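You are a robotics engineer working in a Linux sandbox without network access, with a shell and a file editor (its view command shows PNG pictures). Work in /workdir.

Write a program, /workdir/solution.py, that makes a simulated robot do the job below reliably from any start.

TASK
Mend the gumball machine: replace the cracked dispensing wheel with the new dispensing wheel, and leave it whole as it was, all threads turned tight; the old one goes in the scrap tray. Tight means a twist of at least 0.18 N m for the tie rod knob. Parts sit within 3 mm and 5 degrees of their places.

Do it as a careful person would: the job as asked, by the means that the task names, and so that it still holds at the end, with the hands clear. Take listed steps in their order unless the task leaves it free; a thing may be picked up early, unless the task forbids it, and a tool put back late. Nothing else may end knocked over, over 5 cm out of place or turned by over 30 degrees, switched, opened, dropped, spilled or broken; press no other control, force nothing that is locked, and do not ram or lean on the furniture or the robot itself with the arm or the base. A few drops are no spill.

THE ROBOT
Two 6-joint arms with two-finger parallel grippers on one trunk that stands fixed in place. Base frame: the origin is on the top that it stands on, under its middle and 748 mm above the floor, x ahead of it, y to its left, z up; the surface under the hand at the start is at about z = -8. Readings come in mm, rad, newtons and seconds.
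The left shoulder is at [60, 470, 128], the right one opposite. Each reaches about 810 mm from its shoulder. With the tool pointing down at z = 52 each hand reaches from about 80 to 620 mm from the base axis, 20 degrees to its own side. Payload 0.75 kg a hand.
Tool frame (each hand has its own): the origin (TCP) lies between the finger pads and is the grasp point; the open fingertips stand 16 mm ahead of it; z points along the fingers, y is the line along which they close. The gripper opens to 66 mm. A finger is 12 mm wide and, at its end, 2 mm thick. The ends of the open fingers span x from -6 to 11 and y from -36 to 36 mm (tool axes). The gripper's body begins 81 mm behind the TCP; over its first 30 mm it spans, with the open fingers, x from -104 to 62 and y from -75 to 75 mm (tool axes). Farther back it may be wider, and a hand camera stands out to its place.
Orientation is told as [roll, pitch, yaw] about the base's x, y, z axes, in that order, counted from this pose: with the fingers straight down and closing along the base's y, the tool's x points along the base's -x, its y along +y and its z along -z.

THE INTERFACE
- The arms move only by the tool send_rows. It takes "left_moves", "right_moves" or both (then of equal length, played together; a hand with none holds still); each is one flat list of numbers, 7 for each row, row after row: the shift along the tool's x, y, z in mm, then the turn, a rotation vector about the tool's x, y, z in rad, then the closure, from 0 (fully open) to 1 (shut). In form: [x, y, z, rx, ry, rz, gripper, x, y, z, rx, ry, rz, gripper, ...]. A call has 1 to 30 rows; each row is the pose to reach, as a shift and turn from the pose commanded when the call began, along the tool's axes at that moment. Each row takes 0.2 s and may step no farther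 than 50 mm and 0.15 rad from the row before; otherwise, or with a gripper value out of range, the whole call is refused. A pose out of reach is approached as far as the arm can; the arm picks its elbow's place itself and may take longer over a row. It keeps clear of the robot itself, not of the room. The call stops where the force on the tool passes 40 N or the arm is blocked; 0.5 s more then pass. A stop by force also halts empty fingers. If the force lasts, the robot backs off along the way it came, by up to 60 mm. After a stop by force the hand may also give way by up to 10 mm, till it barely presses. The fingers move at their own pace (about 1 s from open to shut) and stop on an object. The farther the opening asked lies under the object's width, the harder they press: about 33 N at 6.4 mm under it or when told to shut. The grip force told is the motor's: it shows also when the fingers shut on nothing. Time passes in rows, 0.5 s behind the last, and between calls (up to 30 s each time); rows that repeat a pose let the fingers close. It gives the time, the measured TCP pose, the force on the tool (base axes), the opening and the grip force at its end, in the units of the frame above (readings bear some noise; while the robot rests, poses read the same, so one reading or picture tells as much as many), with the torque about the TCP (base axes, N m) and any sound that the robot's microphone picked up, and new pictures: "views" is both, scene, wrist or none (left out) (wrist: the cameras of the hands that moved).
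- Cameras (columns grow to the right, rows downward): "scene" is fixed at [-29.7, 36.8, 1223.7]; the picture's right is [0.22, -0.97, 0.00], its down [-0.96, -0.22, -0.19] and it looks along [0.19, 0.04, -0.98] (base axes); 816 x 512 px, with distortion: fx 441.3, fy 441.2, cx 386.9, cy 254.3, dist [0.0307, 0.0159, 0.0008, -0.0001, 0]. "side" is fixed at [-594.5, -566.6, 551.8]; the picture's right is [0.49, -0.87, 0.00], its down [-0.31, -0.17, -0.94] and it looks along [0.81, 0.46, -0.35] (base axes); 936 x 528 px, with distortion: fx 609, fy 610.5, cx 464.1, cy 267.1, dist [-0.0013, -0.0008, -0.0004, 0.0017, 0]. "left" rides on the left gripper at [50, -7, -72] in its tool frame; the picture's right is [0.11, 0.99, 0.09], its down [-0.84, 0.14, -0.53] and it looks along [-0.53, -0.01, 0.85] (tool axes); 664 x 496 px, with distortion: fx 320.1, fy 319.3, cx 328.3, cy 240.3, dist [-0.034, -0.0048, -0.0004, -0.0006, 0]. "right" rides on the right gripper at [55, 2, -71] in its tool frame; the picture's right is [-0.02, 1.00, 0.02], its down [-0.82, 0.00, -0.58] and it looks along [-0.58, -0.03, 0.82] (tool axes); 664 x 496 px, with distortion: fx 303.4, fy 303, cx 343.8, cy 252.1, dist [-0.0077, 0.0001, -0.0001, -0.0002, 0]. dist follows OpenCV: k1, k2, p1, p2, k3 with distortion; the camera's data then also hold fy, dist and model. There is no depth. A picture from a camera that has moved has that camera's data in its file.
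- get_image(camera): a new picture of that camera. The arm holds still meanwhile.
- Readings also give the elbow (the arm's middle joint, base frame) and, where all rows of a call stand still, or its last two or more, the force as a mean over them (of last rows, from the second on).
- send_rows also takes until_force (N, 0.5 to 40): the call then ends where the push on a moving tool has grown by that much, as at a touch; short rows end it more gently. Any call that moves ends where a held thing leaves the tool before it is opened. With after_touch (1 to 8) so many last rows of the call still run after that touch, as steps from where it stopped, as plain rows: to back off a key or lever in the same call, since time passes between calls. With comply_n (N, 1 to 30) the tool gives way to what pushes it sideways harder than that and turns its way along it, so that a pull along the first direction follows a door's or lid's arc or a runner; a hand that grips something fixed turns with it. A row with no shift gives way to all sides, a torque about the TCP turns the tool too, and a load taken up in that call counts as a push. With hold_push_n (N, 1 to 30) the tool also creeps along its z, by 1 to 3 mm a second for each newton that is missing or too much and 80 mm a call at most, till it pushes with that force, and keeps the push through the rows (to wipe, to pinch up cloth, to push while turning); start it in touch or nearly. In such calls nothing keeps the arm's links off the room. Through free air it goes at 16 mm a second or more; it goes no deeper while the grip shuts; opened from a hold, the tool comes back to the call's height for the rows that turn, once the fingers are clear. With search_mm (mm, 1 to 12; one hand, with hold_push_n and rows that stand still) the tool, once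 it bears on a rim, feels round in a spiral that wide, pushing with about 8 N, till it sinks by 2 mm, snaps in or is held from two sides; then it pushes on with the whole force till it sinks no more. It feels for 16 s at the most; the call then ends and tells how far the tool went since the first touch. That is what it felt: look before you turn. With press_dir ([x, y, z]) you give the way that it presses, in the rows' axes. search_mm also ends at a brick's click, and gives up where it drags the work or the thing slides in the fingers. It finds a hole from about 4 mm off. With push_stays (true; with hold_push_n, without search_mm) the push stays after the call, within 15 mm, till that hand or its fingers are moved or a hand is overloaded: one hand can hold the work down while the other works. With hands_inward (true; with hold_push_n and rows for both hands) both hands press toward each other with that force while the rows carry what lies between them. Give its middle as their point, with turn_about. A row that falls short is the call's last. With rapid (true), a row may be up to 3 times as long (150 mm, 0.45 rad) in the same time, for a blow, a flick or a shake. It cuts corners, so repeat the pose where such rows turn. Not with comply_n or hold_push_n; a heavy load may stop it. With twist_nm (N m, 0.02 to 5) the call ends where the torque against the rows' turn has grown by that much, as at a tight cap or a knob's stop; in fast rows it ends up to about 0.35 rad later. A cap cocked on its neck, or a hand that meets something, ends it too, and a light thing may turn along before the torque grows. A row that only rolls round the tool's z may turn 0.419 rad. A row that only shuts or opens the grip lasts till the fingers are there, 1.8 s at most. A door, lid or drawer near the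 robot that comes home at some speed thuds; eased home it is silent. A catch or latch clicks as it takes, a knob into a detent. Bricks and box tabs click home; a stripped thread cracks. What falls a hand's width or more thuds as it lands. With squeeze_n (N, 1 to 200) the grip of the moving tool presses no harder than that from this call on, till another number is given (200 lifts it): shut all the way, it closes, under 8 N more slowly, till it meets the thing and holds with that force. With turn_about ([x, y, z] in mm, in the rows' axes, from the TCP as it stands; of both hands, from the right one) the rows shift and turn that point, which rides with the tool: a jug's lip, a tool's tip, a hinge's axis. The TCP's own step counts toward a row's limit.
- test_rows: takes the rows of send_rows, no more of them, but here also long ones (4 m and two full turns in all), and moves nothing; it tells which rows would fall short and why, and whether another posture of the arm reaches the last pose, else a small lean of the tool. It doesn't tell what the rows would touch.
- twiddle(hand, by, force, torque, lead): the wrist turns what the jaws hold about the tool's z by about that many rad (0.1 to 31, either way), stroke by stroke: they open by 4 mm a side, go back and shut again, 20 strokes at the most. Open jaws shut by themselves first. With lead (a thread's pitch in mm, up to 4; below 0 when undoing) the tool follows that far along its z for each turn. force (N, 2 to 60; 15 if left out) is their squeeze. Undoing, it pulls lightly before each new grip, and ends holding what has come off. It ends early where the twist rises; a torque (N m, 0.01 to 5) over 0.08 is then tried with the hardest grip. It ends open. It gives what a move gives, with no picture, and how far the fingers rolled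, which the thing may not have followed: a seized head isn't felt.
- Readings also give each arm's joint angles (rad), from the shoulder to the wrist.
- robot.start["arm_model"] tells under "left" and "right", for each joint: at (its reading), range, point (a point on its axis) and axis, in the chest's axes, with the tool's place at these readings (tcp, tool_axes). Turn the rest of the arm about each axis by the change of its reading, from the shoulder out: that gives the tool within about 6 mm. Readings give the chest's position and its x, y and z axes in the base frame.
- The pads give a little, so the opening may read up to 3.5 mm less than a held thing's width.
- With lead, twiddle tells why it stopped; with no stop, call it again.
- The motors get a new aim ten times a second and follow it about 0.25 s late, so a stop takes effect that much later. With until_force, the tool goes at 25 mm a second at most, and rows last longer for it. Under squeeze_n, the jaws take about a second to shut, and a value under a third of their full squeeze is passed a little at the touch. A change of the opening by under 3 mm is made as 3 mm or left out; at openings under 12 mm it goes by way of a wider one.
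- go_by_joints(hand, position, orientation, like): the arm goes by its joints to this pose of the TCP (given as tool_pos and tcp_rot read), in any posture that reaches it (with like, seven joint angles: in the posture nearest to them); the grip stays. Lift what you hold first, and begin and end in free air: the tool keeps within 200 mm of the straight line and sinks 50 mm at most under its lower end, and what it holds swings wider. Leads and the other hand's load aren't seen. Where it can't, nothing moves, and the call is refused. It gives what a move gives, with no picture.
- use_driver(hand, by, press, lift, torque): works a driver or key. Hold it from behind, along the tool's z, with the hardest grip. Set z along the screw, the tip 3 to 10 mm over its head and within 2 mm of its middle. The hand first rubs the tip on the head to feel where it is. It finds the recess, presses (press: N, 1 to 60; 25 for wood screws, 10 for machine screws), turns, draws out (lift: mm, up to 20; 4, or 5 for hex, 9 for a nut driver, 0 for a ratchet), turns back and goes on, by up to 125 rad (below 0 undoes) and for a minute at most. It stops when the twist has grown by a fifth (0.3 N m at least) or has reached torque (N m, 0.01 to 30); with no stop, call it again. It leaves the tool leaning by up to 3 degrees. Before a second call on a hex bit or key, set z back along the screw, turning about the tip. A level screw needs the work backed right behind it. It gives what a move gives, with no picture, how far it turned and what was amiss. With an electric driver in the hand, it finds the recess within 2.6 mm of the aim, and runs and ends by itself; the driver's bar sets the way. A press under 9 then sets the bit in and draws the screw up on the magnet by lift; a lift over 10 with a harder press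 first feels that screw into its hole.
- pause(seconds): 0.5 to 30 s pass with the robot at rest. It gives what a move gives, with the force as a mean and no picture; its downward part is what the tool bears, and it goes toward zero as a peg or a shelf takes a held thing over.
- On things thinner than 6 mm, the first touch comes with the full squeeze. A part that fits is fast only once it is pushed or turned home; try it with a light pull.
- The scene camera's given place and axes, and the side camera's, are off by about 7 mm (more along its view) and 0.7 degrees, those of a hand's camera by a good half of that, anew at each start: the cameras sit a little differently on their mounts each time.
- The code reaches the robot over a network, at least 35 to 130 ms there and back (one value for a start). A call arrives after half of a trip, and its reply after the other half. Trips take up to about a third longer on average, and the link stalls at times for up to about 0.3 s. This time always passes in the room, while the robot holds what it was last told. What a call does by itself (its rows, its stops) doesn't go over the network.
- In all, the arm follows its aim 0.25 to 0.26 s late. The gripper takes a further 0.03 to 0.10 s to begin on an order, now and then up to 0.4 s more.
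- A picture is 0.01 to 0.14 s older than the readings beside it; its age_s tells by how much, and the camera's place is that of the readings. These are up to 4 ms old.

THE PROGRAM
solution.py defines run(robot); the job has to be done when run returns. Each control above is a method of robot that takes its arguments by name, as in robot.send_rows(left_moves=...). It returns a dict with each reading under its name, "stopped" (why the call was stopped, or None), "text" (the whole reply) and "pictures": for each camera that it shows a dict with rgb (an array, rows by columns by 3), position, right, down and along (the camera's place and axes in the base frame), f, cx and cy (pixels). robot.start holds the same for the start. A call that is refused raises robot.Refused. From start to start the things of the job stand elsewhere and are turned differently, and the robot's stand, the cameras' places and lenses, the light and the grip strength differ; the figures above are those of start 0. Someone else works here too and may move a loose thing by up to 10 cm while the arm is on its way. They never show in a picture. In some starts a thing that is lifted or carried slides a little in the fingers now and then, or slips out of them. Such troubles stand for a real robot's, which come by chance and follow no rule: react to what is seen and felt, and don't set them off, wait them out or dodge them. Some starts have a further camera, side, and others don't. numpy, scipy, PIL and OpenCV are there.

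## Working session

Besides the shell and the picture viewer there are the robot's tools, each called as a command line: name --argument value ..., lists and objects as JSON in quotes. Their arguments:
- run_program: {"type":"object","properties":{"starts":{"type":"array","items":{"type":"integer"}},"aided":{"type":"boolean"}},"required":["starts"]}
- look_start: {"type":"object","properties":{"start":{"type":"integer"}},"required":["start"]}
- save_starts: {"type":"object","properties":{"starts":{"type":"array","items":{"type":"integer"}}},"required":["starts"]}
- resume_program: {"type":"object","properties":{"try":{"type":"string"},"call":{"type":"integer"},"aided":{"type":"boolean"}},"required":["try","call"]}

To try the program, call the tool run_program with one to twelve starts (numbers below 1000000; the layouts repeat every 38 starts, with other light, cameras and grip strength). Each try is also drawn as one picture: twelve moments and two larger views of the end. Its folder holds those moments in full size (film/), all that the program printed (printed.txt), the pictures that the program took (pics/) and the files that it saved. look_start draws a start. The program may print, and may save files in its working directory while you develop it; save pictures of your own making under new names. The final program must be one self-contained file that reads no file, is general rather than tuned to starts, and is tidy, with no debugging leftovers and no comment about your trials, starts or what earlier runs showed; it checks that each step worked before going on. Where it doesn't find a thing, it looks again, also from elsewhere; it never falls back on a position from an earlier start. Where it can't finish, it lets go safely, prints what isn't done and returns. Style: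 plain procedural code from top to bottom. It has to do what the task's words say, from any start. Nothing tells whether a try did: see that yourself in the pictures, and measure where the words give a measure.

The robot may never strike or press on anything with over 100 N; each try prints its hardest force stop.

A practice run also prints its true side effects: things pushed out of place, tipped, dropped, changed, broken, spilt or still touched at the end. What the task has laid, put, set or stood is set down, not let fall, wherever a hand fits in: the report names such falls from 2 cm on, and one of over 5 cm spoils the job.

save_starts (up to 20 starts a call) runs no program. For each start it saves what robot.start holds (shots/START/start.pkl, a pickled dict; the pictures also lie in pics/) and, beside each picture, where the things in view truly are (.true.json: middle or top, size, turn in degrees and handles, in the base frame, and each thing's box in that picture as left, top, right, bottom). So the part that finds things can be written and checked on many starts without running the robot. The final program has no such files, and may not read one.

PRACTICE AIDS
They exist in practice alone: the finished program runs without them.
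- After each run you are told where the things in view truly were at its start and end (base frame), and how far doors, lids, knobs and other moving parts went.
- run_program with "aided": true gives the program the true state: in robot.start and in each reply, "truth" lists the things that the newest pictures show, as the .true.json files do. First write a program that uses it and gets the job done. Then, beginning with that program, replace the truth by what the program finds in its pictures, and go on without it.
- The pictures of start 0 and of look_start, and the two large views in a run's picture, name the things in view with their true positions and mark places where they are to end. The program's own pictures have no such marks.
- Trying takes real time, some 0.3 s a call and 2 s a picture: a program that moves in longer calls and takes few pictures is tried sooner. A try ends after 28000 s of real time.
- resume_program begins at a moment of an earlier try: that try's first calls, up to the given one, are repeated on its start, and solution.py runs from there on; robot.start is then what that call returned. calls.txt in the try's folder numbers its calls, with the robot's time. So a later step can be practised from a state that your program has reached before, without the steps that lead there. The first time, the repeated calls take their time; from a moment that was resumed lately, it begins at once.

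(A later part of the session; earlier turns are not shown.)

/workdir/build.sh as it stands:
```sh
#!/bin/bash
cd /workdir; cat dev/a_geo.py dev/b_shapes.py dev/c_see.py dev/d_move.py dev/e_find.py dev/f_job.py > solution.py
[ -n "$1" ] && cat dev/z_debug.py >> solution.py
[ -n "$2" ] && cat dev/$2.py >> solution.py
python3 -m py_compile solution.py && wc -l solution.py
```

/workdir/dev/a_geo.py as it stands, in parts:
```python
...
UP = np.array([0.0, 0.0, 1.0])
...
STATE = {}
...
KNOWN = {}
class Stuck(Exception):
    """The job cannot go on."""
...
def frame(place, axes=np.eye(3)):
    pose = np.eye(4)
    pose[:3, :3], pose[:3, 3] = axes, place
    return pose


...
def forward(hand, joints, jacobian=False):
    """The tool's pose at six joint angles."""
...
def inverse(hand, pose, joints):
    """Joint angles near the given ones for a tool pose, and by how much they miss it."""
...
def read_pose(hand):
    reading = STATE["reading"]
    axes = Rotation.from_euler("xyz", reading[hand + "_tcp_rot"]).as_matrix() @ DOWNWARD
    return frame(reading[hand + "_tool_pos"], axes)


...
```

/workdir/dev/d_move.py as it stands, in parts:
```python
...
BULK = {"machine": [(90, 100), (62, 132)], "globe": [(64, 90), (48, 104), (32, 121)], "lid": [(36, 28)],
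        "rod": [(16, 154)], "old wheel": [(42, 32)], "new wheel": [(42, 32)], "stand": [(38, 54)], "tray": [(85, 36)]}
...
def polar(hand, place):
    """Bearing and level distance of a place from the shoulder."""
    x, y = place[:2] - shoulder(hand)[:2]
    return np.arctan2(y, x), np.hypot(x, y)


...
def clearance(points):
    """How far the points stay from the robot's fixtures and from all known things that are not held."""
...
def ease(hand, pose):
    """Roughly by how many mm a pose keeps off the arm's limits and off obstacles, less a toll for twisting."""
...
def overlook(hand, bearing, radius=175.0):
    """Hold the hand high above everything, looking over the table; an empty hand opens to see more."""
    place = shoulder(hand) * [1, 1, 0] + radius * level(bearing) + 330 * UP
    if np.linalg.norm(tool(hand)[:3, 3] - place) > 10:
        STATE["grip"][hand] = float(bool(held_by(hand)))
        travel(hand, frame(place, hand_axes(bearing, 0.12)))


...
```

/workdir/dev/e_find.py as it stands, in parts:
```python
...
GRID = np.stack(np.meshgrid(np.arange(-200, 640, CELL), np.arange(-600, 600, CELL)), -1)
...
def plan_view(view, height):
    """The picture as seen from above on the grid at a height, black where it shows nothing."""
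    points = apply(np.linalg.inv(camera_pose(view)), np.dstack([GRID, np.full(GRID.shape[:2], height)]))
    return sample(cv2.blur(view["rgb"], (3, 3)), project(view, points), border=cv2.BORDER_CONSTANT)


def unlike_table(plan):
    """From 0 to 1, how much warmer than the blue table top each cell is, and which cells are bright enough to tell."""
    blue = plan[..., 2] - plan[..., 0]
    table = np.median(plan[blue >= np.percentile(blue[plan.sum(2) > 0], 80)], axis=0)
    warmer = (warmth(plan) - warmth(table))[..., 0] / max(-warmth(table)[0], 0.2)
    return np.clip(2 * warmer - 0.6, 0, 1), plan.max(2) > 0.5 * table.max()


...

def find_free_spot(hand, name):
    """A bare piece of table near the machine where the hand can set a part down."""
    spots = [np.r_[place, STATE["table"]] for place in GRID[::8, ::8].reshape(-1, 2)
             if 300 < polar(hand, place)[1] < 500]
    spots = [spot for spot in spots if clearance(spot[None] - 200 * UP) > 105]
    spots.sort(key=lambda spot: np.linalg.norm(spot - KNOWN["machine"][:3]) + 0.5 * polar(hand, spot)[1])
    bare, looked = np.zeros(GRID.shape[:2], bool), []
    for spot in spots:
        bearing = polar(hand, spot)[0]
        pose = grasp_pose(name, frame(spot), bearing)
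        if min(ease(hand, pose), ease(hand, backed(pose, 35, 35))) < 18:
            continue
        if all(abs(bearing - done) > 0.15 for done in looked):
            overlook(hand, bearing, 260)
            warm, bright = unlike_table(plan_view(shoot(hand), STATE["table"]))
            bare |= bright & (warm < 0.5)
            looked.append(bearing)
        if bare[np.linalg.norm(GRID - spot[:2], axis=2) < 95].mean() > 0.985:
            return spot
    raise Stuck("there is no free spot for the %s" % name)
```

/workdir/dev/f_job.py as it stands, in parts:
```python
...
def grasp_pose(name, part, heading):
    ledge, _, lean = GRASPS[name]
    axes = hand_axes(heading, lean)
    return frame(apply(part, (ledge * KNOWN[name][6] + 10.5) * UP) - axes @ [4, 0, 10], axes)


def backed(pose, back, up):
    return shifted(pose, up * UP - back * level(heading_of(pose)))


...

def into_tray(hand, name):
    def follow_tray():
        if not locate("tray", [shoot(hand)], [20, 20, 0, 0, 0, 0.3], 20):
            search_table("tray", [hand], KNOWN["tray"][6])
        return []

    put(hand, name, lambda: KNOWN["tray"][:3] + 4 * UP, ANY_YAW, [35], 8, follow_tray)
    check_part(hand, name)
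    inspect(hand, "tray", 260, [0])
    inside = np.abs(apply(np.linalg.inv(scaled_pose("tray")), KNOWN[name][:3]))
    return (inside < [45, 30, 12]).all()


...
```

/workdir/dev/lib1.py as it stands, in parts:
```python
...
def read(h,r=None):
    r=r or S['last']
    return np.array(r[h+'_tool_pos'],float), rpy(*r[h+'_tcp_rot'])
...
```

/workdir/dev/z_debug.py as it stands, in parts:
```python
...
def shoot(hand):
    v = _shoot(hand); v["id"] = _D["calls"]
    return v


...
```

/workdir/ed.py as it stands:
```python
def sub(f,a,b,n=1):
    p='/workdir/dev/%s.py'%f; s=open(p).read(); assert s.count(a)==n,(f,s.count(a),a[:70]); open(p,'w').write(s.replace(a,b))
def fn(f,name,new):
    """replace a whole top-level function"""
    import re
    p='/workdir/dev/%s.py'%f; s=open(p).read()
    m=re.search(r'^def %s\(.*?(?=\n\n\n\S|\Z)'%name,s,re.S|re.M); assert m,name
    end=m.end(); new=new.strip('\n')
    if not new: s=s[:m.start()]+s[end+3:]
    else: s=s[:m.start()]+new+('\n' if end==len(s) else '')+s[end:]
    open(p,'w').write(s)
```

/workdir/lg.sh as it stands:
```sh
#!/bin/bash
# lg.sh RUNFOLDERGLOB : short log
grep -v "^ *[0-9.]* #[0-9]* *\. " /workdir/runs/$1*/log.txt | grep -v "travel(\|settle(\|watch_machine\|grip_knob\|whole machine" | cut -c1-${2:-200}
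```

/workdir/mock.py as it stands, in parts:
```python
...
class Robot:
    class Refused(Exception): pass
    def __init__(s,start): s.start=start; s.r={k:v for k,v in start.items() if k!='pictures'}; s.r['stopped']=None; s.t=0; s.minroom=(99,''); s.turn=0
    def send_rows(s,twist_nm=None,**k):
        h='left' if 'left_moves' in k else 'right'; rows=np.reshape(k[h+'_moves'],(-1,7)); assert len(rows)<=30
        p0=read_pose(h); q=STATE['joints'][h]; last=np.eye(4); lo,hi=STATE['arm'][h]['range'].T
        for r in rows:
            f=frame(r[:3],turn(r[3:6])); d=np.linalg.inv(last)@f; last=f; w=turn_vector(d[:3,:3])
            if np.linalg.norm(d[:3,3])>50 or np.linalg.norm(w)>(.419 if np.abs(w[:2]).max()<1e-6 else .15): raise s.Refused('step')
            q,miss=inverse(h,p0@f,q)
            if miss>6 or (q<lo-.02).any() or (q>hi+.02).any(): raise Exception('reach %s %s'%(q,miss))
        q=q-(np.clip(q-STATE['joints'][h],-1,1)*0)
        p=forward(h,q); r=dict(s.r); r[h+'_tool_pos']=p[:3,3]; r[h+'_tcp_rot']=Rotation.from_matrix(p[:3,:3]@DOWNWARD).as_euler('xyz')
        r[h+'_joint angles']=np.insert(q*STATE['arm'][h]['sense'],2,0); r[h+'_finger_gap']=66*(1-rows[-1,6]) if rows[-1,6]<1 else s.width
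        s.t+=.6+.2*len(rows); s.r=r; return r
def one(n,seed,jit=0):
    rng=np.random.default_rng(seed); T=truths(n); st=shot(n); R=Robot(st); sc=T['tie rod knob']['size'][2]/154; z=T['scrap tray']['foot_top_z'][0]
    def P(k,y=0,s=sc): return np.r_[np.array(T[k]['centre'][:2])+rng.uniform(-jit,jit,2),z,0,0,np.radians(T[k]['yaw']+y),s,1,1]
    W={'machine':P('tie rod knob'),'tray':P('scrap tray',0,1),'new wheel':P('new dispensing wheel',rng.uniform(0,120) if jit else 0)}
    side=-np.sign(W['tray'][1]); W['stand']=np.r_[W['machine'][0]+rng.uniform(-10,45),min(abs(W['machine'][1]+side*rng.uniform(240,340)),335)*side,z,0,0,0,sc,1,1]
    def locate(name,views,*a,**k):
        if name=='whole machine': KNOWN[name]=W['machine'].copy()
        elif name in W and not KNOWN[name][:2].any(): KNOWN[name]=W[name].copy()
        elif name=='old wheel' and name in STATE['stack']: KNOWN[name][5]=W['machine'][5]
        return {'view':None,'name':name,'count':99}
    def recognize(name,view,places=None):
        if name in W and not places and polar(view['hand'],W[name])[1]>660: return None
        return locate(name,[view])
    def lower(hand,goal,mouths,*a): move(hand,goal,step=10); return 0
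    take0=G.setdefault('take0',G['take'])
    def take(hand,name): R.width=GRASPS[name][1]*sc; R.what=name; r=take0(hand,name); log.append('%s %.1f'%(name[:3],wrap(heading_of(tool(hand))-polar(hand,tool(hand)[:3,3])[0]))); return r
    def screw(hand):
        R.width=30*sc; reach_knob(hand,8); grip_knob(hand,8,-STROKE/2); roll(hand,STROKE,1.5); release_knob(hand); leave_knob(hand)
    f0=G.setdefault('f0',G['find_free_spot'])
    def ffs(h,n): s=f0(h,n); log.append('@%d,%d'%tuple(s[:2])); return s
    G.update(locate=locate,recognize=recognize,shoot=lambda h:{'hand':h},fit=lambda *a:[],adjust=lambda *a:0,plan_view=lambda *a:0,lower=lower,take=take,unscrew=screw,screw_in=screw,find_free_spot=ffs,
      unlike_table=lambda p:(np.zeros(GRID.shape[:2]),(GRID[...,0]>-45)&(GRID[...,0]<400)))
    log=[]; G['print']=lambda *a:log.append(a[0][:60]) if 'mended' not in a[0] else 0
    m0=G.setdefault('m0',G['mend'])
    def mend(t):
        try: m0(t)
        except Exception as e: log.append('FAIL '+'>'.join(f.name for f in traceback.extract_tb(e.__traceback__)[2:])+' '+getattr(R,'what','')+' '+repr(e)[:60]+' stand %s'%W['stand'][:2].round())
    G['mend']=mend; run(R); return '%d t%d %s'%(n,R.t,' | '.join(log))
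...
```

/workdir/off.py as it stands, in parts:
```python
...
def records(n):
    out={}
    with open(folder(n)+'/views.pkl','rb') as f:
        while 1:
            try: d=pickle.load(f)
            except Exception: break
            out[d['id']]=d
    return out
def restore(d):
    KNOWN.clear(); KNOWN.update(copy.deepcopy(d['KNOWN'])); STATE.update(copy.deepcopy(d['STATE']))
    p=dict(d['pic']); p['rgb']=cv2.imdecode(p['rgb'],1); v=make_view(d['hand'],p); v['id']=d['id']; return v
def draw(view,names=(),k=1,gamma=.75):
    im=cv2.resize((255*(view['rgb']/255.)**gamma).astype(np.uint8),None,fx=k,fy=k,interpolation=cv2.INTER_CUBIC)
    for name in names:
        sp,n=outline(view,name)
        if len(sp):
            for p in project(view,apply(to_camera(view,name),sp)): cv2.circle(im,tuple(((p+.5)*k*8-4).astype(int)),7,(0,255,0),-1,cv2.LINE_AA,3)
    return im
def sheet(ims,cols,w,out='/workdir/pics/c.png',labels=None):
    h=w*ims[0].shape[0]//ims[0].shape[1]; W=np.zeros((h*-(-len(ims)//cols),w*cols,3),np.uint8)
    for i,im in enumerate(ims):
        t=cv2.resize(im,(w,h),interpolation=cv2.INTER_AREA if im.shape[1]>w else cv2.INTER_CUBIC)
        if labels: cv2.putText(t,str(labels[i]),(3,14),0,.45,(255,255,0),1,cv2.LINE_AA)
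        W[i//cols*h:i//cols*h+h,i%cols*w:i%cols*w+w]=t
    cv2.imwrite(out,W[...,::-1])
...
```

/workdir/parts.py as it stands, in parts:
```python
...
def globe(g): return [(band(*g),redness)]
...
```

View /workdir/pics/c.png

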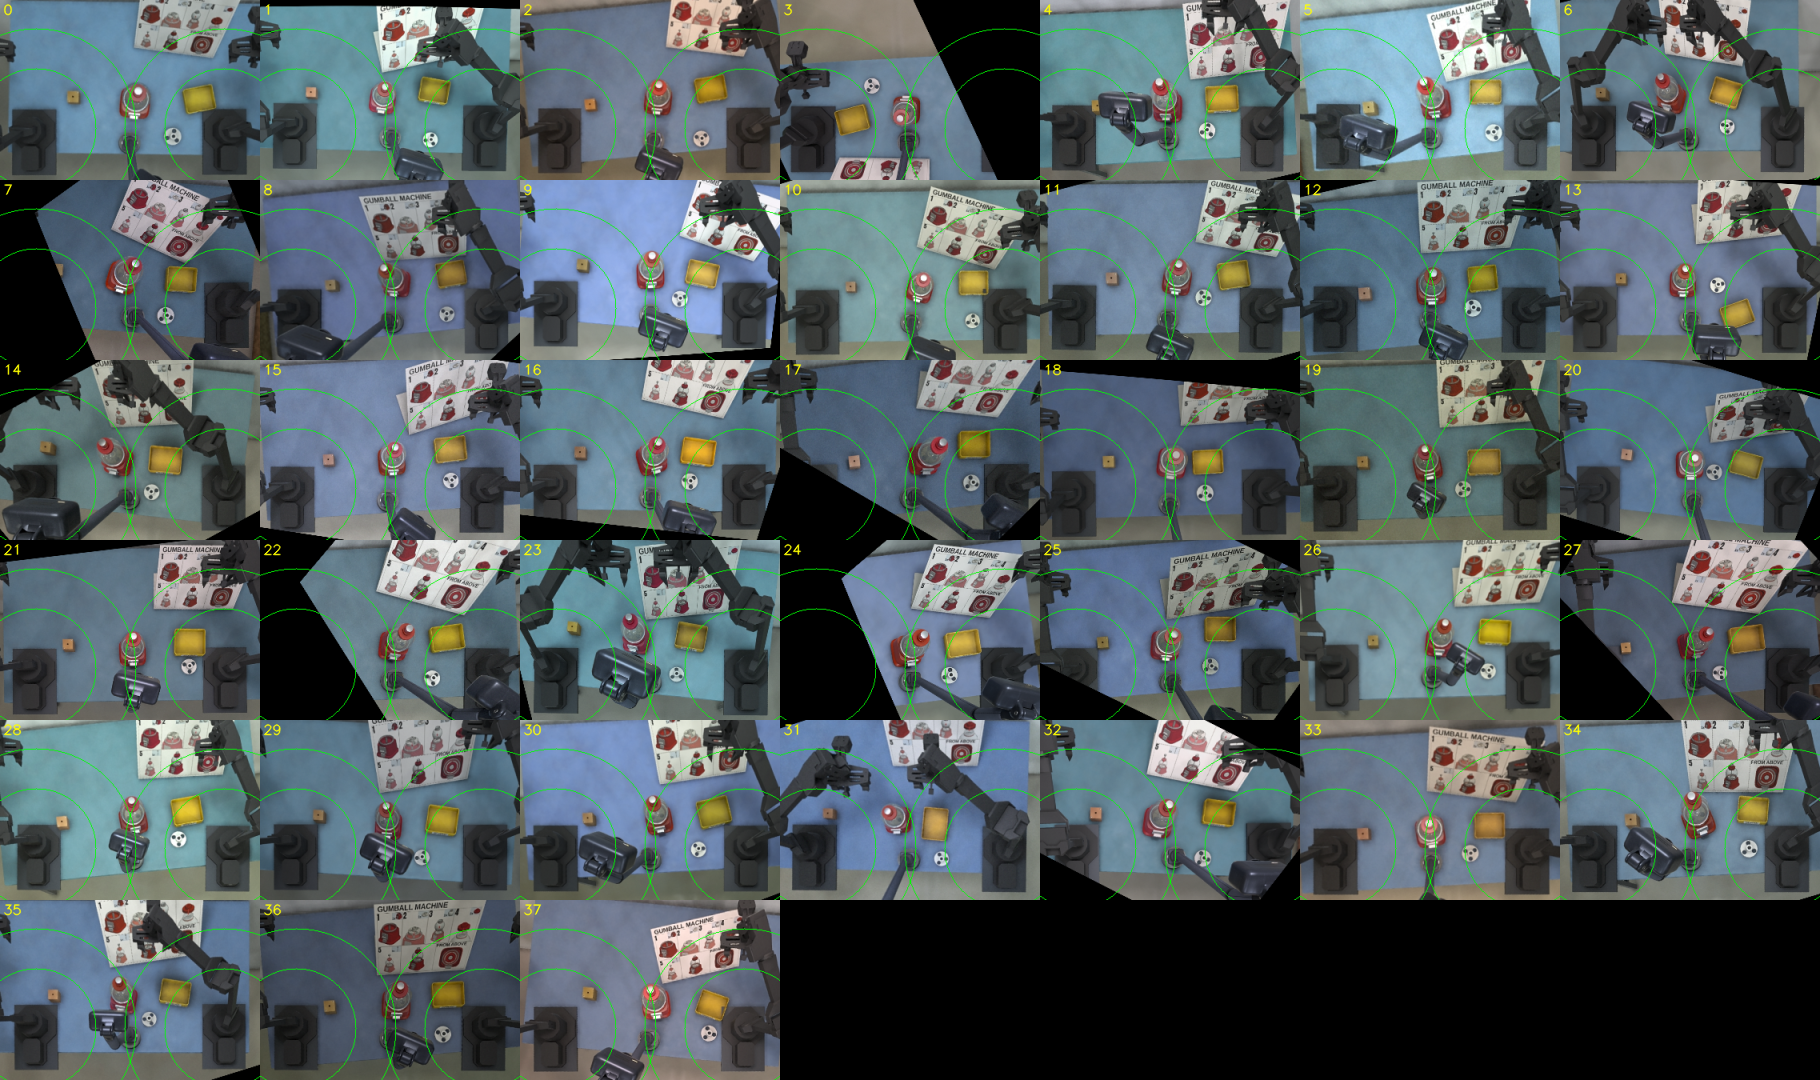

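```bash
cd /workdir && python3 - <<'EOF'
from ed import *
fn('e_find','find_free_spot','''
def find_free_spot(hand, name):
    """A bare and roomy piece of table near the machine where the hand can set a part down."""
    radius = BULK[name][0][0] * KNOWN[name][6] + 35
    spots = []
    for place in GRID[::5, ::5].reshape(-1, 2):
        spot = np.r_[place, STATE["table"]]
        room = clearance(spot[None] - 200 * UP) - radius if 270 < polar(hand, spot)[1] < 480 else 0
        if room > 0:
            spots.append((np.linalg.norm(spot - KNOWN["machine"][:3]) - 4 * min(room, 50), spot))
    bare, looked = np.zeros(GRID.shape[:2], bool), []
    for _, spot in sorted(spots, key=lambda entry: entry[0]):
        bearing = polar(hand, spot)[0]
        pose = grasp_pose(name, frame(spot), bearing)
        if min(ease(hand, pose), ease(hand, backed(pose, 35, 35))) < 12:
            continue
        if all(abs(bearing - done) > 0.15 for done in looked):
            overlook(hand, bearing, 260)
            warm, bright = unlike_table(plan_view(shoot(hand), STATE["table"]))
            bare |= bright & (warm < 0.5)
            looked.append(bearing)
        if bare[np.linalg.norm(GRID - spot[:2], axis=2) < radius].mean() > 0.985:
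            return spot
    raise Stuck("there is no free spot for the %s" % name)
''')
s=open('mock.py').read()
s=s.replace("q=q-(np.clip(q-STATE['joints'][h],-1,1)*0)","s.cmd[h]=q; db=np.array([4.5,np.clip(polar(h,p0[:3,3])[1]/55,3,9),8.5,2.3,2.5,5])/1000; q=q-np.clip(q-qa,-db,db)")
s=s.replace("p0=read_pose(h); q=STATE['joints'][h];","qa=STATE['joints'][h]; q=s.cmd.get(h,qa); p0=forward(h,q); db=np.array([4.5,8,8.5,2.3,2.5,5])/1000;")
s=s.replace("            q,miss=inverse(h,p0@f,q)\n","            qa=q-np.clip(q-qa,-db,db); q,miss=inverse(h,p0@f,q)\n").replace("s.turn=0","s.cmd={}")
s=s.replace("min(abs(W['machine'][1]+side*rng.uniform(240,340)),335)*side","min(abs(W['machine'][1]+side*rng.uniform(290,350)),420)*side").replace("rng.uniform(-10,45)","rng.uniform(-20,45)+.4*abs(W['machine'][1])").replace("(GRID[...,0]>-45)&(GRID[...,0]<400)","(GRID[...,0]>-60)&(GRID[...,0]<(400 if n==3 else 680))")
open('mock.py','w').write(s)
EOF
./build.sh debug; (python3 mock.py 0 0 $(seq 0 18) > m1.txt & python3 mock.py 0 0 $(seq 19 37) > m2.txt; wait); cat m1.txt m2.txt | sed 's/-0.0/0/g; s/0\.0/0/g; s/ |//g' | cut -c1-260
```

```text
1346 solution.py
0 t290 rod 0 @100,160 lid 0 @340,160 glo 0 old 0 new -0.3 glo 0 lid 0.3 rod 0.5
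1 t294 rod 0 @80,200 lid 0 @380,140 glo 0 old 0 new -0.3 glo 0 lid -0.3 rod 1.2
2 t293 rod 0 @360,100 lid 0 @40,200 glo 0 old 0 new 0.3 glo 0 lid 0 rod 0.3
3 t284 rod 0 @280,-140 lid 0 @40,-180 glo 0 old 0 new 0.4 glo 0 lid 0 rod -1.2
4 t289 rod 0 @340,100 lid 0 @40,200 glo 0 old 0 new -0.1 glo 0 lid 0 rod 1.2
5 t286 rod 0 @340,100 lid 0 @40,180 glo 0 old 0 new -1.5 glo 0 lid 0 rod -0.5
6 t295 rod 0 @380,160 lid 0 @40,200 glo 0 old 0 new -0.4 glo 0 lid 0 rod 1.2
7 t303 rod 0 @280,240 lid 0 @40,200 glo 0 old 0 new 0 glo 0 lid -0.3 rod 1.7
8 t286 rod 0 @120,160 lid 0 @360,120 glo 0 old 0 new -1.3 glo 0 lid 0.3 rod 0.5
9 t294 rod 0 @80,160 lid 0 @340,180 glo 0 old 0 new 0.3 glo 0 lid -0.3 rod 1.1
10 t297 rod 0 @220,140 lid 0 @60,180 glo 0 old 0 new 1.5 glo 0 lid 0.5 rod -0.8
11 t284 rod 0 @320,120 lid 0 @100,140 glo 0 old 0 new 0.3 glo 0 lid 0 rod 0.3
12 t290 rod 0 @320,120 lid 0 @40,180 glo 0 old 0 new 0 glo 0 lid 0 rod 1.1
13 t292 rod 0 @320,180 lid 0 @40,200 glo 0 old 0 new 0.4 glo 0 lid -0.3 rod 1.1
14 t292 rod 0 @320,200 lid 0 @40,200 glo 0 old 0 new -0.7 glo 0 lid 0.3 rod -1.4
15 t288 rod 0 @100,160 lid 0 @360,140 glo 0 old 0 new 1.5 glo 0 lid -0.3 rod 0.3
16 t292 rod 0 @100,180 lid 0 @380,120 glo 0 old 0 new 0.3 glo 0 lid -0.3 rod 1.1
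17 t289 rod 0 @320,100 lid 0 @120,140 glo 0 old 0 new 1.5 glo 0 lid 0 rod -0.3
18 t280 rod 0 @340,140 lid 0 @80,200 glo 0 old 0 new 0 glo 0 lid 0 rod -0.6
19 t299 rod 0 @340,100 lid 0 @40,200 glo 0 old 0 new 0 glo 0 lid 0 rod 1.4
20 t291 rod 0 @320,160 lid 0 @40,200 glo 0 old 0 new 0 glo 0 lid 0 rod -1.7
21 t290 rod 0 @320,80 lid 0 @40,180 glo 0 old 0 new -1.5 glo 0 lid 0 rod 1.2
22 t298 rod 0 @260,180 lid 0 @60,200 glo 0 old 0 new 0.4 glo 0 lid 0.3 rod 1.4
23 t292 rod 0 @300,240 lid 0 @40,200 glo 0 old 0 new -0.6 glo 0 lid 0.6 rod 1.4
24 t288 rod 0 @20,180 lid 0 @360,120 glo 0 old 0 new -0.3 glo 0 lid 0.3 rod -1.2
25 t296 rod 0 @320,180 lid 0 @40,200 glo 0 old 0 new 0 glo 0 lid -0.1 rod 1.2
26 t289 rod 0 @320,100 lid 0 @40,200 glo 0 old 0 new -1.3 glo 0 lid 0 rod -0.3
27 t291 rod 0 @280,180 lid 0 @40,200 glo 0 old 0 new -0.6 glo 0 lid 0.3 rod -1.4
28 t288 rod 0 @180,200 lid 0 @380,120 glo 0 old 0 new 0.4 glo 0 lid 0.3 rod -1.2
29 t295 rod 0 @60,180 lid 0 @340,140 glo 0 old 0 new -0.3 glo 0 lid -0.5 rod -1.4
30 t290 rod 0 @300,120 lid 0 @40,200 glo 0 old 0 new 0.1 glo 0 lid 0 rod 0.3
31 t287 rod 0 @340,180 lid 0 @40,200 glo 0 old 0 new 0 glo 0 lid -0.1 rod -1.5
32 t302 rod 0 @360,160 lid 0 @240,260 glo 0 old 0 new -0.1 glo 0 lid 0 rod -1.4
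33 t293 rod 0 @40,180 lid 0 @320,160 glo 0 old 0 new 0.3 glo 0 lid 0.3 rod 1.4
34 t297 rod 0 @120,160 lid 0 @340,140 glo 0 old 0 new 1.5 glo 0 lid -0.3 rod 0.5
35 t287 rod 0 @220,220 lid 0 @380,140 glo 0 old 0 new 0 glo 0 lid 0.4 rod 1.5
36 t289 rod 0 @80,160 lid 0 @340,140 glo 0 old 0 new -1.2 glo 0 lid -0.3 rod -1.2
37 t297 rod 0 @100,160 lid 0 @360,100 glo 0 old 0 new 1.5 glo 0 lid 0.3 rod 0
```

run_program --starts '[0,1,6,10,13,14]' --aided true

```text
start 0: the program ran to its end; ended at 697 s after 560 calls; force stops 0; side effects: none; picture: runs/018_start0/film.png
truly, at the start (base frame, mm): new dispensing wheel middle [32.0, -213.0, 9.0], turned -104.0 degrees; machine globe middle [196.0, -27.0, 161.0], turned -96.0 degrees; machine lid middle [196.0, -27.0, 227.0], turned -96.0 degrees; tie rod knob middle [196.0, -27.0, 186.0], turned -96.0 degrees; cracked dispensing wheel middle [196.0, -27.0, 102.0], turned -96.0 degrees; gum scrap top [213.0, -340.0, -4.0], turned -79.0 degrees; scrap tray middle [213.0, -340.0, 9.0], turned -79.0 degrees; machine leaflet middle [538.0, -232.0, 117.0], turned -98.0 degrees
truly, at the end (base frame, mm): new dispensing wheel middle [193.0, -21.0, 102.0], turned -100.0 degrees; machine globe middle [194.0, -22.0, 161.0], turned -99.0 degrees; machine lid middle [193.0, -21.0, 227.0], turned -97.0 degrees; tie rod knob middle [194.0, -21.0, 186.0], turned -175.0 degrees; cracked dispensing wheel middle [213.0, -339.0, 12.0], turned -129.0 degrees; gum scrap top [213.0, -340.0, -4.0], turned -79.0 degrees; scrap tray middle [213.0, -340.0, 9.0], turned -79.0 degrees; machine body middle [188.0, -20.0, 57.0], turned -99.0 degrees
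The machine is mended.

start 1: the program ran to its end; ended at 615 s after 456 calls; force stops 0; side effects: none; picture: runs/018_start1/film.png
truly, at the start (base frame, mm): new dispensing wheel middle [-6.0, -199.0, 11.0], turned 128.0 degrees; machine globe middle [186.0, 39.0, 143.0], turned -98.0 degrees; machine lid middle [186.0, 39.0, 200.0], turned -98.0 degrees; tie rod knob middle [186.0, 39.0, 164.0], turned -98.0 degrees; cracked dispensing wheel middle [186.0, 39.0, 92.0], turned -98.0 degrees; gum scrap top [231.0, -211.0, 2.0], turned -100.0 degrees; machine leaflet middle [474.0, -153.0, 139.0], turned -77.0 degrees; scrap tray middle [231.0, -211.0, 16.0], turned -100.0 degrees; machine body middle [181.0, 39.0, 53.0], turned -98.0 degrees
truly, at the end (base frame, mm): new dispensing wheel middle [187.0, 38.0, 92.0], turned 142.0 degrees; machine globe middle [187.0, 38.0, 143.0], turned -97.0 degrees; machine lid middle [188.0, 37.0, 200.0], turned -94.0 degrees; tie rod knob middle [188.0, 38.0, 164.0], turned -4.0 degrees; cracked dispensing wheel middle [231.0, -210.0, 16.0], turned -110.0 degrees; gum scrap top [231.0, -211.0, 2.0], turned -100.0 degrees; scrap tray middle [231.0, -211.0, 16.0], turned -100.0 degrees; machine body middle [183.0, 39.0, 53.0], turned -96.0 degrees
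The machine is mended.

start 6: the program ran to its end; ended at 356 s after 262 calls; force stops 0; side effects: gum wheel old is still touched; picture: runs/018_start6/film.png
truly, at the start (base frame, mm): new dispensing wheel middle [64.0, -194.0, 11.0], turned -24.0 degrees; machine globe middle [200.0, 81.0, 143.0], turned -105.0 degrees; machine lid middle [200.0, 81.0, 200.0], turned -105.0 degrees; tie rod knob middle [200.0, 81.0, 164.0], turned -105.0 degrees; cracked dispensing wheel middle [200.0, 81.0, 91.0], turned -105.0 degrees; gum scrap top [228.0, -187.0, 0.0], turned -107.0 degrees; machine body middle [196.0, 82.0, 53.0], turned -105.0 degrees; machine leaflet middle [488.0, -89.0, 120.0], turned -99.0 degrees; scrap tray middle [228.0, -187.0, 13.0], turned -107.0 degrees
truly, at the end (base frame, mm): new dispensing wheel middle [64.0, -194.0, 11.0], turned -24.0 degrees; machine globe middle [388.0, 197.0, 49.0], turned -70.0 degrees; machine lid middle [43.0, 194.0, 9.0], turned -110.0 degrees; tie rod knob middle [214.0, 416.0, 73.0], turned 113.0 degrees; cracked dispensing wheel middle [167.0, -296.0, 310.0], turned -121.0 degrees; gum scrap top [228.0, -187.0, 0.0], turned -107.0 degrees; scrap tray middle [228.0, -187.0, 13.0], turned -107.0 degrees; machine body middle [196.0, 81.0, 53.0], turned -105.0 degrees
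Stopped: the tray is nowhere to be seen. Not done: scrapping the cracked wheel, fitting the new wheel, closing the machine, tightening the knob.

start 10: the program ran to its end; ended at 589 s after 438 calls; force stops 0; side effects: none; picture: runs/018_start10/film.png
truly, at the start (base frame, mm): new dispensing wheel middle [8.0, -307.0, 5.0], turned 22.0 degrees; machine globe middle [168.0, -45.0, 136.0], turned -106.0 degrees; machine lid middle [168.0, -45.0, 192.0], turned -106.0 degrees; tie rod knob middle [168.0, -45.0, 157.0], turned -106.0 degrees; cracked dispensing wheel middle [167.0, -45.0, 85.0], turned -106.0 degrees; gum scrap top [195.0, -310.0, -5.0], turned -90.0 degrees; machine leaflet middle [414.0, -254.0, 120.0], turned -107.0 degrees; scrap tray middle [195.0, -310.0, 7.0], turned -90.0 degrees
truly, at the end (base frame, mm): new dispensing wheel middle [171.0, -50.0, 85.0], turned -111.0 degrees; machine globe middle [170.0, -49.0, 136.0], turned -109.0 degrees; machine lid middle [171.0, -49.0, 192.0], turned -112.0 degrees; tie rod knob middle [171.0, -50.0, 157.0], turned 150.0 degrees; cracked dispensing wheel middle [188.0, -307.0, 8.0], turned -128.0 degrees; gum scrap top [195.0, -310.0, -5.0], turned -90.0 degrees; scrap tray middle [195.0, -310.0, 7.0], turned -90.0 degrees; machine body middle [166.0, -48.0, 46.0], turned -111.0 degrees; machine leaflet middle [414.0, -254.0, 120.0], turned -107.0 degrees
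The machine is mended.

start 13: the program ran to its end; ended at 618 s after 494 calls; force stops 0; side effects: none; picture: runs/018_start13/film.png
truly, at the start (base frame, mm): new dispensing wheel middle [178.0, -137.0, 5.0], turned 77.0 degrees; machine globe middle [185.0, 35.0, 140.0], turned -91.0 degrees; machine lid middle [185.0, 35.0, 199.0], turned -91.0 degrees; tie rod knob middle [185.0, 35.0, 162.0], turned -91.0 degrees; cracked dispensing wheel middle [184.0, 35.0, 87.0], turned -91.0 degrees; gum scrap top [30.0, -230.0, -6.0], turned 110.0 degrees; machine leaflet middle [506.0, -234.0, 128.0], turned -84.0 degrees; machine body middle [180.0, 36.0, 48.0], turned -91.0 degrees; scrap tray middle [30.0, -230.0, 8.0], turned 110.0 degrees
truly, at the end (base frame, mm): new dispensing wheel middle [180.0, 40.0, 87.0], turned 26.0 degrees; machine globe middle [180.0, 39.0, 140.0], turned -97.0 degrees; machine lid middle [180.0, 39.0, 199.0], turned -91.0 degrees; tie rod knob middle [180.0, 40.0, 162.0], turned 62.0 degrees; cracked dispensing wheel middle [29.0, -227.0, 9.0], turned -70.0 degrees; gum scrap top [30.0, -230.0, -6.0], turned 110.0 degrees; scrap tray middle [30.0, -230.0, 8.0], turned 110.0 degrees; machine body middle [175.0, 41.0, 48.0], turned -96.0 degrees
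The lid slipped out of the fingers.
The machine is mended.

start 14: the program ran to its end; ended at 409 s after 302 calls; force stops 0; side effects: gum wheel old is still touched; picture: runs/018_start14/film.png
truly, at the start (base frame, mm): new dispensing wheel middle [33.0, -113.0, 9.0], turned 80.0 degrees; machine globe middle [185.0, 52.0, 148.0], turned -102.0 degrees; machine lid middle [185.0, 52.0, 208.0], turned -102.0 degrees; tie rod knob middle [185.0, 52.0, 170.0], turned -102.0 degrees; cracked dispensing wheel middle [185.0, 52.0, 94.0], turned -102.0 degrees; gum scrap top [188.0, -181.0, -2.0], turned -95.0 degrees; machine leaflet middle [457.0, -103.0, 120.0], turned -87.0 degrees; machine body middle [180.0, 53.0, 53.0], turned -102.0 degrees; scrap tray middle [188.0, -181.0, 11.0], turned -95.0 degrees
truly, at the end (base frame, mm): new dispensing wheel middle [33.0, -113.0, 9.0], turned 80.0 degrees; machine globe middle [486.0, 282.0, 49.0], turned -50.0 degrees; machine lid middle [330.0, 208.0, 7.0], turned -61.0 degrees; tie rod knob middle [241.0, 390.0, 74.0], turned 112.0 degrees; cracked dispensing wheel middle [139.0, -290.0, 307.0], turned -112.0 degrees; gum scrap top [188.0, -181.0, -2.0], turned -95.0 degrees; scrap tray middle [188.0, -181.0, 11.0], turned -95.0 degrees; machine body middle [178.0, 54.0, 53.0], turned -102.0 degrees; machine leaflet middle [457.0, -103.0, 120.0], turned -87.0 degrees
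The globe slipped out of the fingers.
Stopped: the tray is nowhere to be seen. Not done: scrapping the cracked wheel, fitting the new wheel, closing the machine, tightening the knob.
```

```bash
cd /workdir
cat > sl.sh <<'EOF'
#!/bin/bash
# sl.sh RUN from to : full log between call numbers
awk -v a=$2 -v b=$3 '{n=substr($2,2)+0; if(n>=a&&n<=b) {$1=""; print}}' /workdir/runs/$1/log.txt | sed 's/  */ /g; s/, /,/g' | cut -c1-${4:-170}
EOF
chmod +x sl.sh; grep -n "recover" runs/018_*/log.txt | cut -c1-100; for s in 13 14; do n=$(grep "recover" runs/018_start$s/log.txt | head -1 | awk '{print substr($2,2)}'); ./sl.sh 018_start$s $((n-3)) $((n+12)) 260; echo; done
```

```text
runs/018_start13/log.txt:509: 424.0 #340    recover(left lid)
runs/018_start14/log.txt:343: 316.7 #233    recover(left globe)
 #337 . l n4 P[ 83.7 206.6 22. ] h-1.06 l0.45 F[0.9,3.6,1.5] T[0.06,0.04,0.02] gap 54.8 gf 0
 #338 . l n1 P[ 86.3 207.2 21.2] h-1.05 l0.45 F[-1.4,-1.0,1.0] T[0.03,-0.04,0.01] gap 54.8 gf 0
 #339 . l n1 P[ 86.8 207.4 21.1] h-1.05 l0.45 F[1.2,-1.5,1.8] T[-0.05,0.02,-0.08] gap 32.8 gf 33
 #339 lift(left lid)
 #340 . l n3 P[ 88.5 206.7 37. ] h-1.04 l0.45 F[0.0,-0.5,0.2] T[0.08,-0.02,0.04] gap 0.0 gf 26 !! ['stopped in row 3 (left hand): the held thing left the tool; the commanded pose is now the measured one']
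 #340 recover(left lid)
 #341 . l n1 P[ 88.6 206.8 36.7] h-1.04 l0.45 F[0.1,-0.5,0.1] T[0.06,0.0,0.05] gap 54.4 gf 0
 #342 . l n5 P[ 71.9 237.8 55.5] h-1.04 l0.45 F[-0.2,-3.8,-0.4] T[-0.04,-0.02,-0.07] gap 54.4 gf 0
 #342 take(left lid)
 #342 travel(left P[ 73.9 239.7 58.5] h-1.16 l0.45)
 #343 . l n4 P[ 73.4 241.1 58.3] h-1.16 l0.45 F[-0.5,0.0,2.0] T[0.04,-0.02,-0.03] gap 54.4 gf 0
 #344 recognize(lid v344 ) -> sight(1.00 n86) [88.3 205.8 -10.1 | 0.0 0.0 10.9 | 0.887 1.00 1.00] ERR [ 2.3 -1.2 -0.7] yaw -73.0 tilt 0
 #344 settle(left P[ 80.9 223. 27.7] h-1.16 l0.45 2.00)
 #345 . l n5 P[ 80. 225.2 25.4] h-1.15 l0.44 F[-1.9,-0.8,1.4] T[0.02,-0.04,0.07] gap 54.4 gf 0
 #346 . l n1 P[ 82.3 222.1 27.9] h-1.17 l0.45 F[1.1,0.3,-1.5] T[-0.05,0.06,-0.06] gap 54.4 gf 0
 #346 settle(left P[ 88. 206.5 22.7] h-1.16 l0.45 1.10 5.00)
 #347 . l n4 P[ 87. 205.3 23.2] h-1.17 l0.46 F[-0.7,3.9,0.6] T[0.07,-0.07,0.06] gap 54.4 gf 0
 #348 . l n1 P[ 86.9 205.7 22.4] h-1.17 l0.45 F[-1.3,1.9,-0.4] T[-0.02,0.04,0.05] gap 54.4 gf 0
 #349 . l n1 P[ 89.1 207.8 21.5] h-1.16 l0.44 F[-1.4,-4.1,-1.3] T[0.03,-0.06,0.1] gap 54.4 gf 0
 #350 . l n1 P[ 89.8 207.3 22.5] h-1.17 l0.45 F[1.2,-2.9,-0.4] T[-0.01,0.05,-0.05] gap 54.4 gf 0
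 #351 . l n1 P[ 88. 207.6 22.5] h-1.16 l0.45 F[0.6,-2.4,-0.7] T[0.0,-0.02,0.02] gap 54.4 gf 0
 #352 . l n1 P[ 87.2 207.1 22.6] h-1.16 l0.45 F[0.0,-2.3,-0.1] T[0.06,-0.04,0.02] gap 33.4 gf 32
 #352 lift(left lid)

 #230 . l n1 P[171.9 67.8 215.1] h-1.29 l0.45 F[-0.4,2.1,-2.5] T[-0.03,-0.03,0.0] gap 66.0 gf 0
 #230 settle(left P[177.5 51.5 208. ] h-1.29 l0.45 1.10 5.00)
 #231 . l n4 P[177.2 50.7 208.1] h-1.30 l0.45 F[-0.6,4.3,-1.2] T[0.06,0.01,0.06] gap 66.0 gf 0
 #232 . l n1 P[177.8 50. 208.4] h-1.31 l0.45 F[-0.1,5.0,-0.1] T[0.05,0.03,-0.01] gap 55.4 gf 33
 #232 lift(left globe)
 #233 . l n4 P[178.1 50.1 232.4] h-1.31 l0.45 F[0.6,-0.9,-0.9] T[0.06,0.03,-0.03] gap 29.0 gf 0 !! ['stopped in row 4 (left hand): the held thing left the tool; the commanded pose is now the measured one']
 #233 recover(left globe)
 #234 . l n1 P[178.6 49.8 232.8] h-1.31 l0.45 F[1.0,-2.4,1.8] T[0.07,0.05,-0.06] gap 65.7 gf 0
 #235 . l n5 P[167.7 84.1 251.5] h-1.31 l0.45 F[0.1,-4.9,2.1] T[-0.09,-0.05,0.08] gap 65.7 gf 0
 #235 take(left globe)
 #235 travel(left P[169. 85.5 242. ] h-1.29 l0.45)
 #236 . l n3 P[169.5 87.8 241.3] h-1.29 l0.45 F[1.5,-4.3,2.3] T[0.04,-0.04,-0.03] gap 65.7 gf 0
 #237 recognize(globe v237 ) -> sight(0.92 n170) [178.3 53.1 93.1 | 0.0 0.0 -12.2 | 0.907 1.00 1.00] ERR [-4.7 -0.9 -0.1] yaw -102.0 tilt 0
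 #237 settle(left P[173.1 71.1 212.7] h-1.29 l0.45 2.00)
 #238 . l n5 P[173.6 71.2 212.5] h-1.29 l0.45 F[-0.5,-0.8,2.6] T[0.06,0.01,0.01] gap 65.7 gf 0
 #238 settle(left P[178. 53.8 207.7] h-1.29 l0.45 1.10 5.00)
 #239 . l n4 P[176.5 51.9 206.9] h-1.30 l0.45 F[-1.6,3.8,-1.3] T[0.06,-0.02,0.03] gap 65.7 gf 0
 #240 . l n1 P[176.2 51.8 207. ] h-1.30 l0.45 F[0.3,-4.3,1.4] T[0.0,0.0,0.0] gap 65.7 gf 0
 #241 . l n1 P[178.6 54. 205.8] h-1.30 l0.45 F[0.7,-4.7,0.5] T[0.1,0.05,-0.03] gap 65.7 gf 0
 #242 . l n1 P[178.8 53.7 205.7] h-1.30 l0.45 F[0.9,-3.8,1.0] T[-0.02,-0.14,-0.04] gap 55.4 gf 33
 #242 lift(left globe)
 #243 . l n4 P[179.2 54.7 226.1] h-1.29 l0.44 F[-0.1,-0.1,-4.0] T[-0.03,0.02,-0.04] gap 55.4 gf 32
 #243 onto_table(left globe [480. 280. -6.07])
 #243 put(left globe )
 #243 travel(left P[479.8 280.8 121.5] h-0.38 l0.45)
 #244 . l n21 P[477.3 283. 116.1] h-0.36 l0.44 F[0.1,-1.0,0.9] T[0.04,0.06,0.0] gap 55.4 gf 32
 #245 locate(globe v245 20 0.35) -> sight(0.92 n213) [475.6 280.7 3.8 | -1.1 1.0 40.5 | 0.907 1.00 1.00] ERR [-5.4 -1.3 -0.4] yaw -49.0 tilt 1
 #245 settle(left P[479.6 280.2 112.3] h-0.38 l0.45 3.00 5.00 [ 48.16 -0.32 101.48])
```

```bash
cd /workdir && for s in 0 1 10 13; do n=$(grep "tighten(" runs/018_start$s/log.txt | head -1 | awk '{print substr($2,2)}'); ./sl.sh 018_start$s $((n-1)) $((n+30)) | grep " \. \|tighten\|watch" | sed 's/gap.*gf//; s/ l0.0.//' | cut -c1-110; echo; done
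```

```text
 #546 . r n15 P[191.9 -18.1 260.5] h-0.83 F[-1.7,-5.1,-0.1] T[0.17,-0.04,-0.49]  33 !! ['stopped in row 15 (ri
 #547 . r n1 P[191.4 -17.2 260.5] h-0.83 F[0.8,4.2,1.8] T[-0.07,-0.05,-0.03]  0
 #547 tighten(right)
 #548 . r n9 P[192.1 -17.5 259.7] h2.49 F[0.7,3.2,1.6] T[0.04,0.08,-0.03]  0
 #549 watch_machine(left) -> None [193.6 -16.3 -7.7 | 0.0 0.0 -9.2 | 1.000 1.00 1.00]
 #550 . r n1 P[196. -17. 260.1] h2.49 F[-2.5,-7.8,-3.4] T[0.05,0.01,0.05]  0
 #551 . r n1 P[195.7 -17.1 260.2] h2.48 F[0.9,2.1,2.3] T[-0.05,0.05,0.04]  0
 #552 . r n1 P[194.6 -15. 256.3] h2.48 F[3.7,8.9,4.7] T[-0.09,-0.03,0.04]  0
 #553 . r n1 P[193.4 -15.5 259.1] h2.49 F[0.1,0.8,-2.3] T[0.05,-0.03,-0.05]  0
 #554 . r n1 P[191.8 -17.3 260.6] h2.49 F[-0.3,-0.7,0.0] T[-0.03,0.05,-0.02]  32
 #555 . r n1 P[191.6 -17.2 260.6] h2.46 F[0.4,-0.8,0.6] T[-0.08,-0.01,0.47]  32
 #556 . r n1 P[191.3 -17.3 260.7] h2.40 F[1.6,4.5,2.7] T[-0.12,0.04,0.55]  33
 #557 . r n1 P[192. -15.3 262.7] h2.38 F[1.4,4.5,0.2] T[0.05,-0.05,0.0]  0
 #557 tighten -> 0.40
 #558 . r n3 P[191.4 -16.5 264.3] h1.32 F[-0.1,-0.9,-1.2] T[0.02,0.0,0.0]  0
 #559 . r n4 P[178.9 -69.1 269.7] h1.30 F[1.6,7.1,3.5] T[-0.08,-0.03,-0.02]  0
 #560 . r n11 P[ 106.5 -306.5 328.3] h1.28 l0.13 F[0.1,1.3,2.2] T[0.08,-0.04,0.0]  0

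 #443 . l n15 P[190.8 36.6 229.8] h0.11 F[0.0,0.5,-0.2] T[-0.09,-0.07,-0.41]  33 !! ['stopped in row 4 (left h
 #444 . l n1 P[190.9 35.4 229.8] h0.12 F[1.6,-4.1,2.8] T[0.08,0.01,-0.06]  0
 #444 tighten(left)
 #445 . l n1 P[190.6 35.9 229.9] h-0.06 F[0.1,-2.0,0.6] T[0.08,0.01,0.06]  0
 #446 watch_machine(right) -> None [190.8 36.8 -1.3 | 0.0 0.0 -7.3 | 0.859 1.00 1.00]
 #447 . l n1 P[190.8 36.4 229.7] h-0.06 F[-1.9,0.7,-0.6] T[0.11,0.02,0.09]  34
 #448 . l n1 P[191.2 36.3 229.7] h-0.11 F[0.3,-3.7,2.1] T[0.11,0.06,0.35]  33
 #449 . l n1 P[190.9 36.2 229.7] h-0.18 F[0.5,-0.7,2.2] T[-0.12,-0.06,0.28]  33
 #450 . l n1 P[191.4 36. 229.8] h-0.23 F[0.2,-2.7,1.1] T[-0.04,-0.01,0.4]  33
 #451 . l n1 P[191.4 35.9 229.9] h-0.29 F[-2.0,2.5,0.3] T[-0.1,-0.08,0.52]  33
 #452 . l n1 P[191.2 35.8 229.9] h-0.35 F[-1.8,1.4,0.0] T[-0.11,-0.06,0.46]  33
 #453 . l n1 P[191.5 36.5 229.9] h-0.36 F[0.3,-0.7,0.4] T[-0.03,0.01,0.09]  0
 #453 tighten -> 0.38
 #454 . l n3 P[191.6 36.7 229.8] h-1.26 F[-0.1,-2.3,1.7] T[0.08,0.05,0.06]  0
 #455 . l n4 P[173.5 88.8 232.9] h-1.28 F[2.9,-6.4,2.0] T[0.03,0.03,-0.07]  0
 #456 . l n10 P[109.9 306.4 330.2] h-1.29 l0.13 F[-0.5,-2.5,2.4] T[-0.08,-0.06,-0.01]  0

 #427 . r n15 P[164.4 -47.8 227.4] h2.85 F[-2.1,1.7,2.6] T[0.03,-0.04,-0.37]  32 !! ['stopped in row 4 (right 
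 #428 . r n1 P[165.2 -47.8 227.4] h2.86 F[0.8,1.5,1.1] T[-0.04,0.08,-0.04]  0
 #428 tighten(right)
 #429 . r n1 P[165.3 -47.9 227.4] h2.54 F[-0.7,-1.0,-0.5] T[0.07,0.0,0.04]  0
 #430 watch_machine(left) -> None [163.8 -48.3 -8.9 | 0.0 0.0 -18.8 | 0.859 1.00 1.00]
 #431 . r n1 P[163.3 -48.9 223.1] h2.52 F[1.8,6.8,2.8] T[-0.05,-0.02,0.06]  0
 #432 . r n1 P[164. -48.7 223.6] h2.52 F[2.6,10.3,2.9] T[-0.24,0.09,0.05]  33
 #433 . r n1 P[165.4 -50. 223.4] h2.47 F[2.8,5.2,0.3] T[0.0,-0.05,0.42]  33
 #434 . r n1 P[165.1 -49.7 223.4] h2.41 F[2.8,7.0,0.0] T[0.07,-0.04,0.44]  33
 #435 . r n1 P[164.8 -50.9 223.3] h2.39 F[1.8,2.7,0.0] T[0.04,-0.07,0.05]  0
 #435 tighten -> 0.34
 #436 . r n3 P[163.9 -50.8 223.3] h1.44 F[1.7,1.7,-0.9] T[0.04,-0.05,0.04]  0
 #437 . r n4 P[ 153.2 -103.3 234. ] h1.43 F[0.7,5.7,1.8] T[-0.04,-0.04,-0.1]  0
 #438 . r n9 P[ 98.8 -302.2 329.1] h1.34 l0.13 F[-0.1,2.9,2.7] T[0.06,0.03,0.08]  0

 #477 . l n15 P[182. 39. 230.8] h0.41 F[-0.5,-0.7,4.0] T[-0.23,-0.08,-0.35]  33 !! ['stopped in row 3 (left ha
 #478 . l n1 P[182.2 37.9 230.7] h0.41 F[1.5,-4.7,1.8] T[0.1,0.01,0.01]  0
 #478 tighten(left)
 #479 . l n2 P[181.7 38.9 230.6] h-0.07 F[0.2,0.5,-0.5] T[-0.02,-0.04,0.08]  0
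 #480 watch_machine(right) -> None [180.4 38.0 -9.6 | 0.0 0.0 -7.0 | 0.887 1.00 1.00]
 #481 . l n1 P[177.9 36.1 227.6] h-0.11 F[0.2,-0.3,1.5] T[0.05,0.03,0.05]  0
 #482 . l n1 P[177.3 37.2 227.2] h-0.11 F[1.8,-5.9,2.5] T[0.03,0.02,-0.06]  0
 #483 . l n1 P[180.8 38.2 227.2] h-0.10 F[-0.3,0.7,-1.6] T[-0.08,-0.05,-0.03]  0
 #484 . l n1 P[181. 37.7 228.1] h-0.10 F[0.5,-0.4,-2.3] T[-0.06,0.04,-0.08]  0
 #485 . l n1 P[181.1 37.6 229.3] h-0.09 F[0.6,-2.8,-0.5] T[-0.17,0.02,-0.07]  33
 #486 . l n1 P[181.1 37.8 229.3] h-0.12 F[-0.2,-5.5,1.8] T[0.04,-0.01,0.37]  33
 #487 . l n1 P[181.7 37.5 229.2] h-0.19 F[-0.4,-3.7,-0.2] T[0.05,0.04,0.41]  33
 #488 . l n1 P[181.5 37.4 229.3] h-0.25 F[-1.7,-0.6,-0.2] T[-0.13,-0.01,0.34]  33
 #489 . l n1 P[181.9 37.2 229.3] h-0.31 F[-1.3,-1.9,0.1] T[0.07,0.05,0.45]  33
 #490 . l n1 P[181.5 37.2 229.3] h-0.37 F[-2.2,-0.9,-0.1] T[-0.03,-0.06,0.48]  33
 #491 . l n1 P[182.3 38. 229.9] h-0.38 F[-0.4,0.6,-2.8] T[-0.06,0.02,0.08]  0
 #491 tighten -> 0.34
 #492 . l n3 P[182.1 37.6 230. ] h-1.29 F[0.0,-3.2,0.0] T[0.06,0.02,0.06]  0
 #493 . l n4 P[167.4 93. 239.1] h-1.29 F[1.6,-5.0,2.4] T[0.02,0.04,0.05]  0
 #494 . l n10 P[107.3 308.1 332.2] h-1.32 l0.13 F[0.0,-2.7,2.6] T[-0.03,-0.01,0.09]  0
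```

```bash
cd /workdir && for s in 0 1 6 10 13 14; do echo "== $s"; ./lg.sh 018_start$s/ | sed -n '/into_tray(/,/into_tray ->/p' | grep "tray v" | sed 's/  */ /g; s/| 0.0 0.0//' | cut -c1-140 | head -5; done; python3 - <<'EOF'
from off import *
import re
ims=[];L=[]
for s in (0,1,6,10,13,14):
    t=open(f'runs/018_start{s}/log.txt').read(); t=t[t.index('into_tray('):]; R=records(f'018_start{s}')
    ids=[int(x) for x in re.findall(r'\(tray v(\d+)',t)]
    for i in ids[:1]+(ids[1:4] if s in (6,14) else []):
        v=restore(R[i]); KNOWN['tray']=R[ids[0]]['KNOWN']['tray']; ims.append(draw(v,['tray'])); L.append((s,i))
sheet(ims,4,400,labels=L)
EOF
```

```text
== 0
== 1
== 6
== 10
== 13
== 14grep: /workdir/runs/018_start0/*/log.txt: No such file or directory
grep: /workdir/runs/018_start1/*/log.txt: No such file or directory
grep: /workdir/runs/018_start6/*/log.txt: No such file or directory
grep: /workdir/runs/018_start10/*/log.txt: No such file or directory
grep: /workdir/runs/018_start13/*/log.txt: No such file or directory
grep: /workdir/runs/018_start14/*/log.txt: No such file or directory
```

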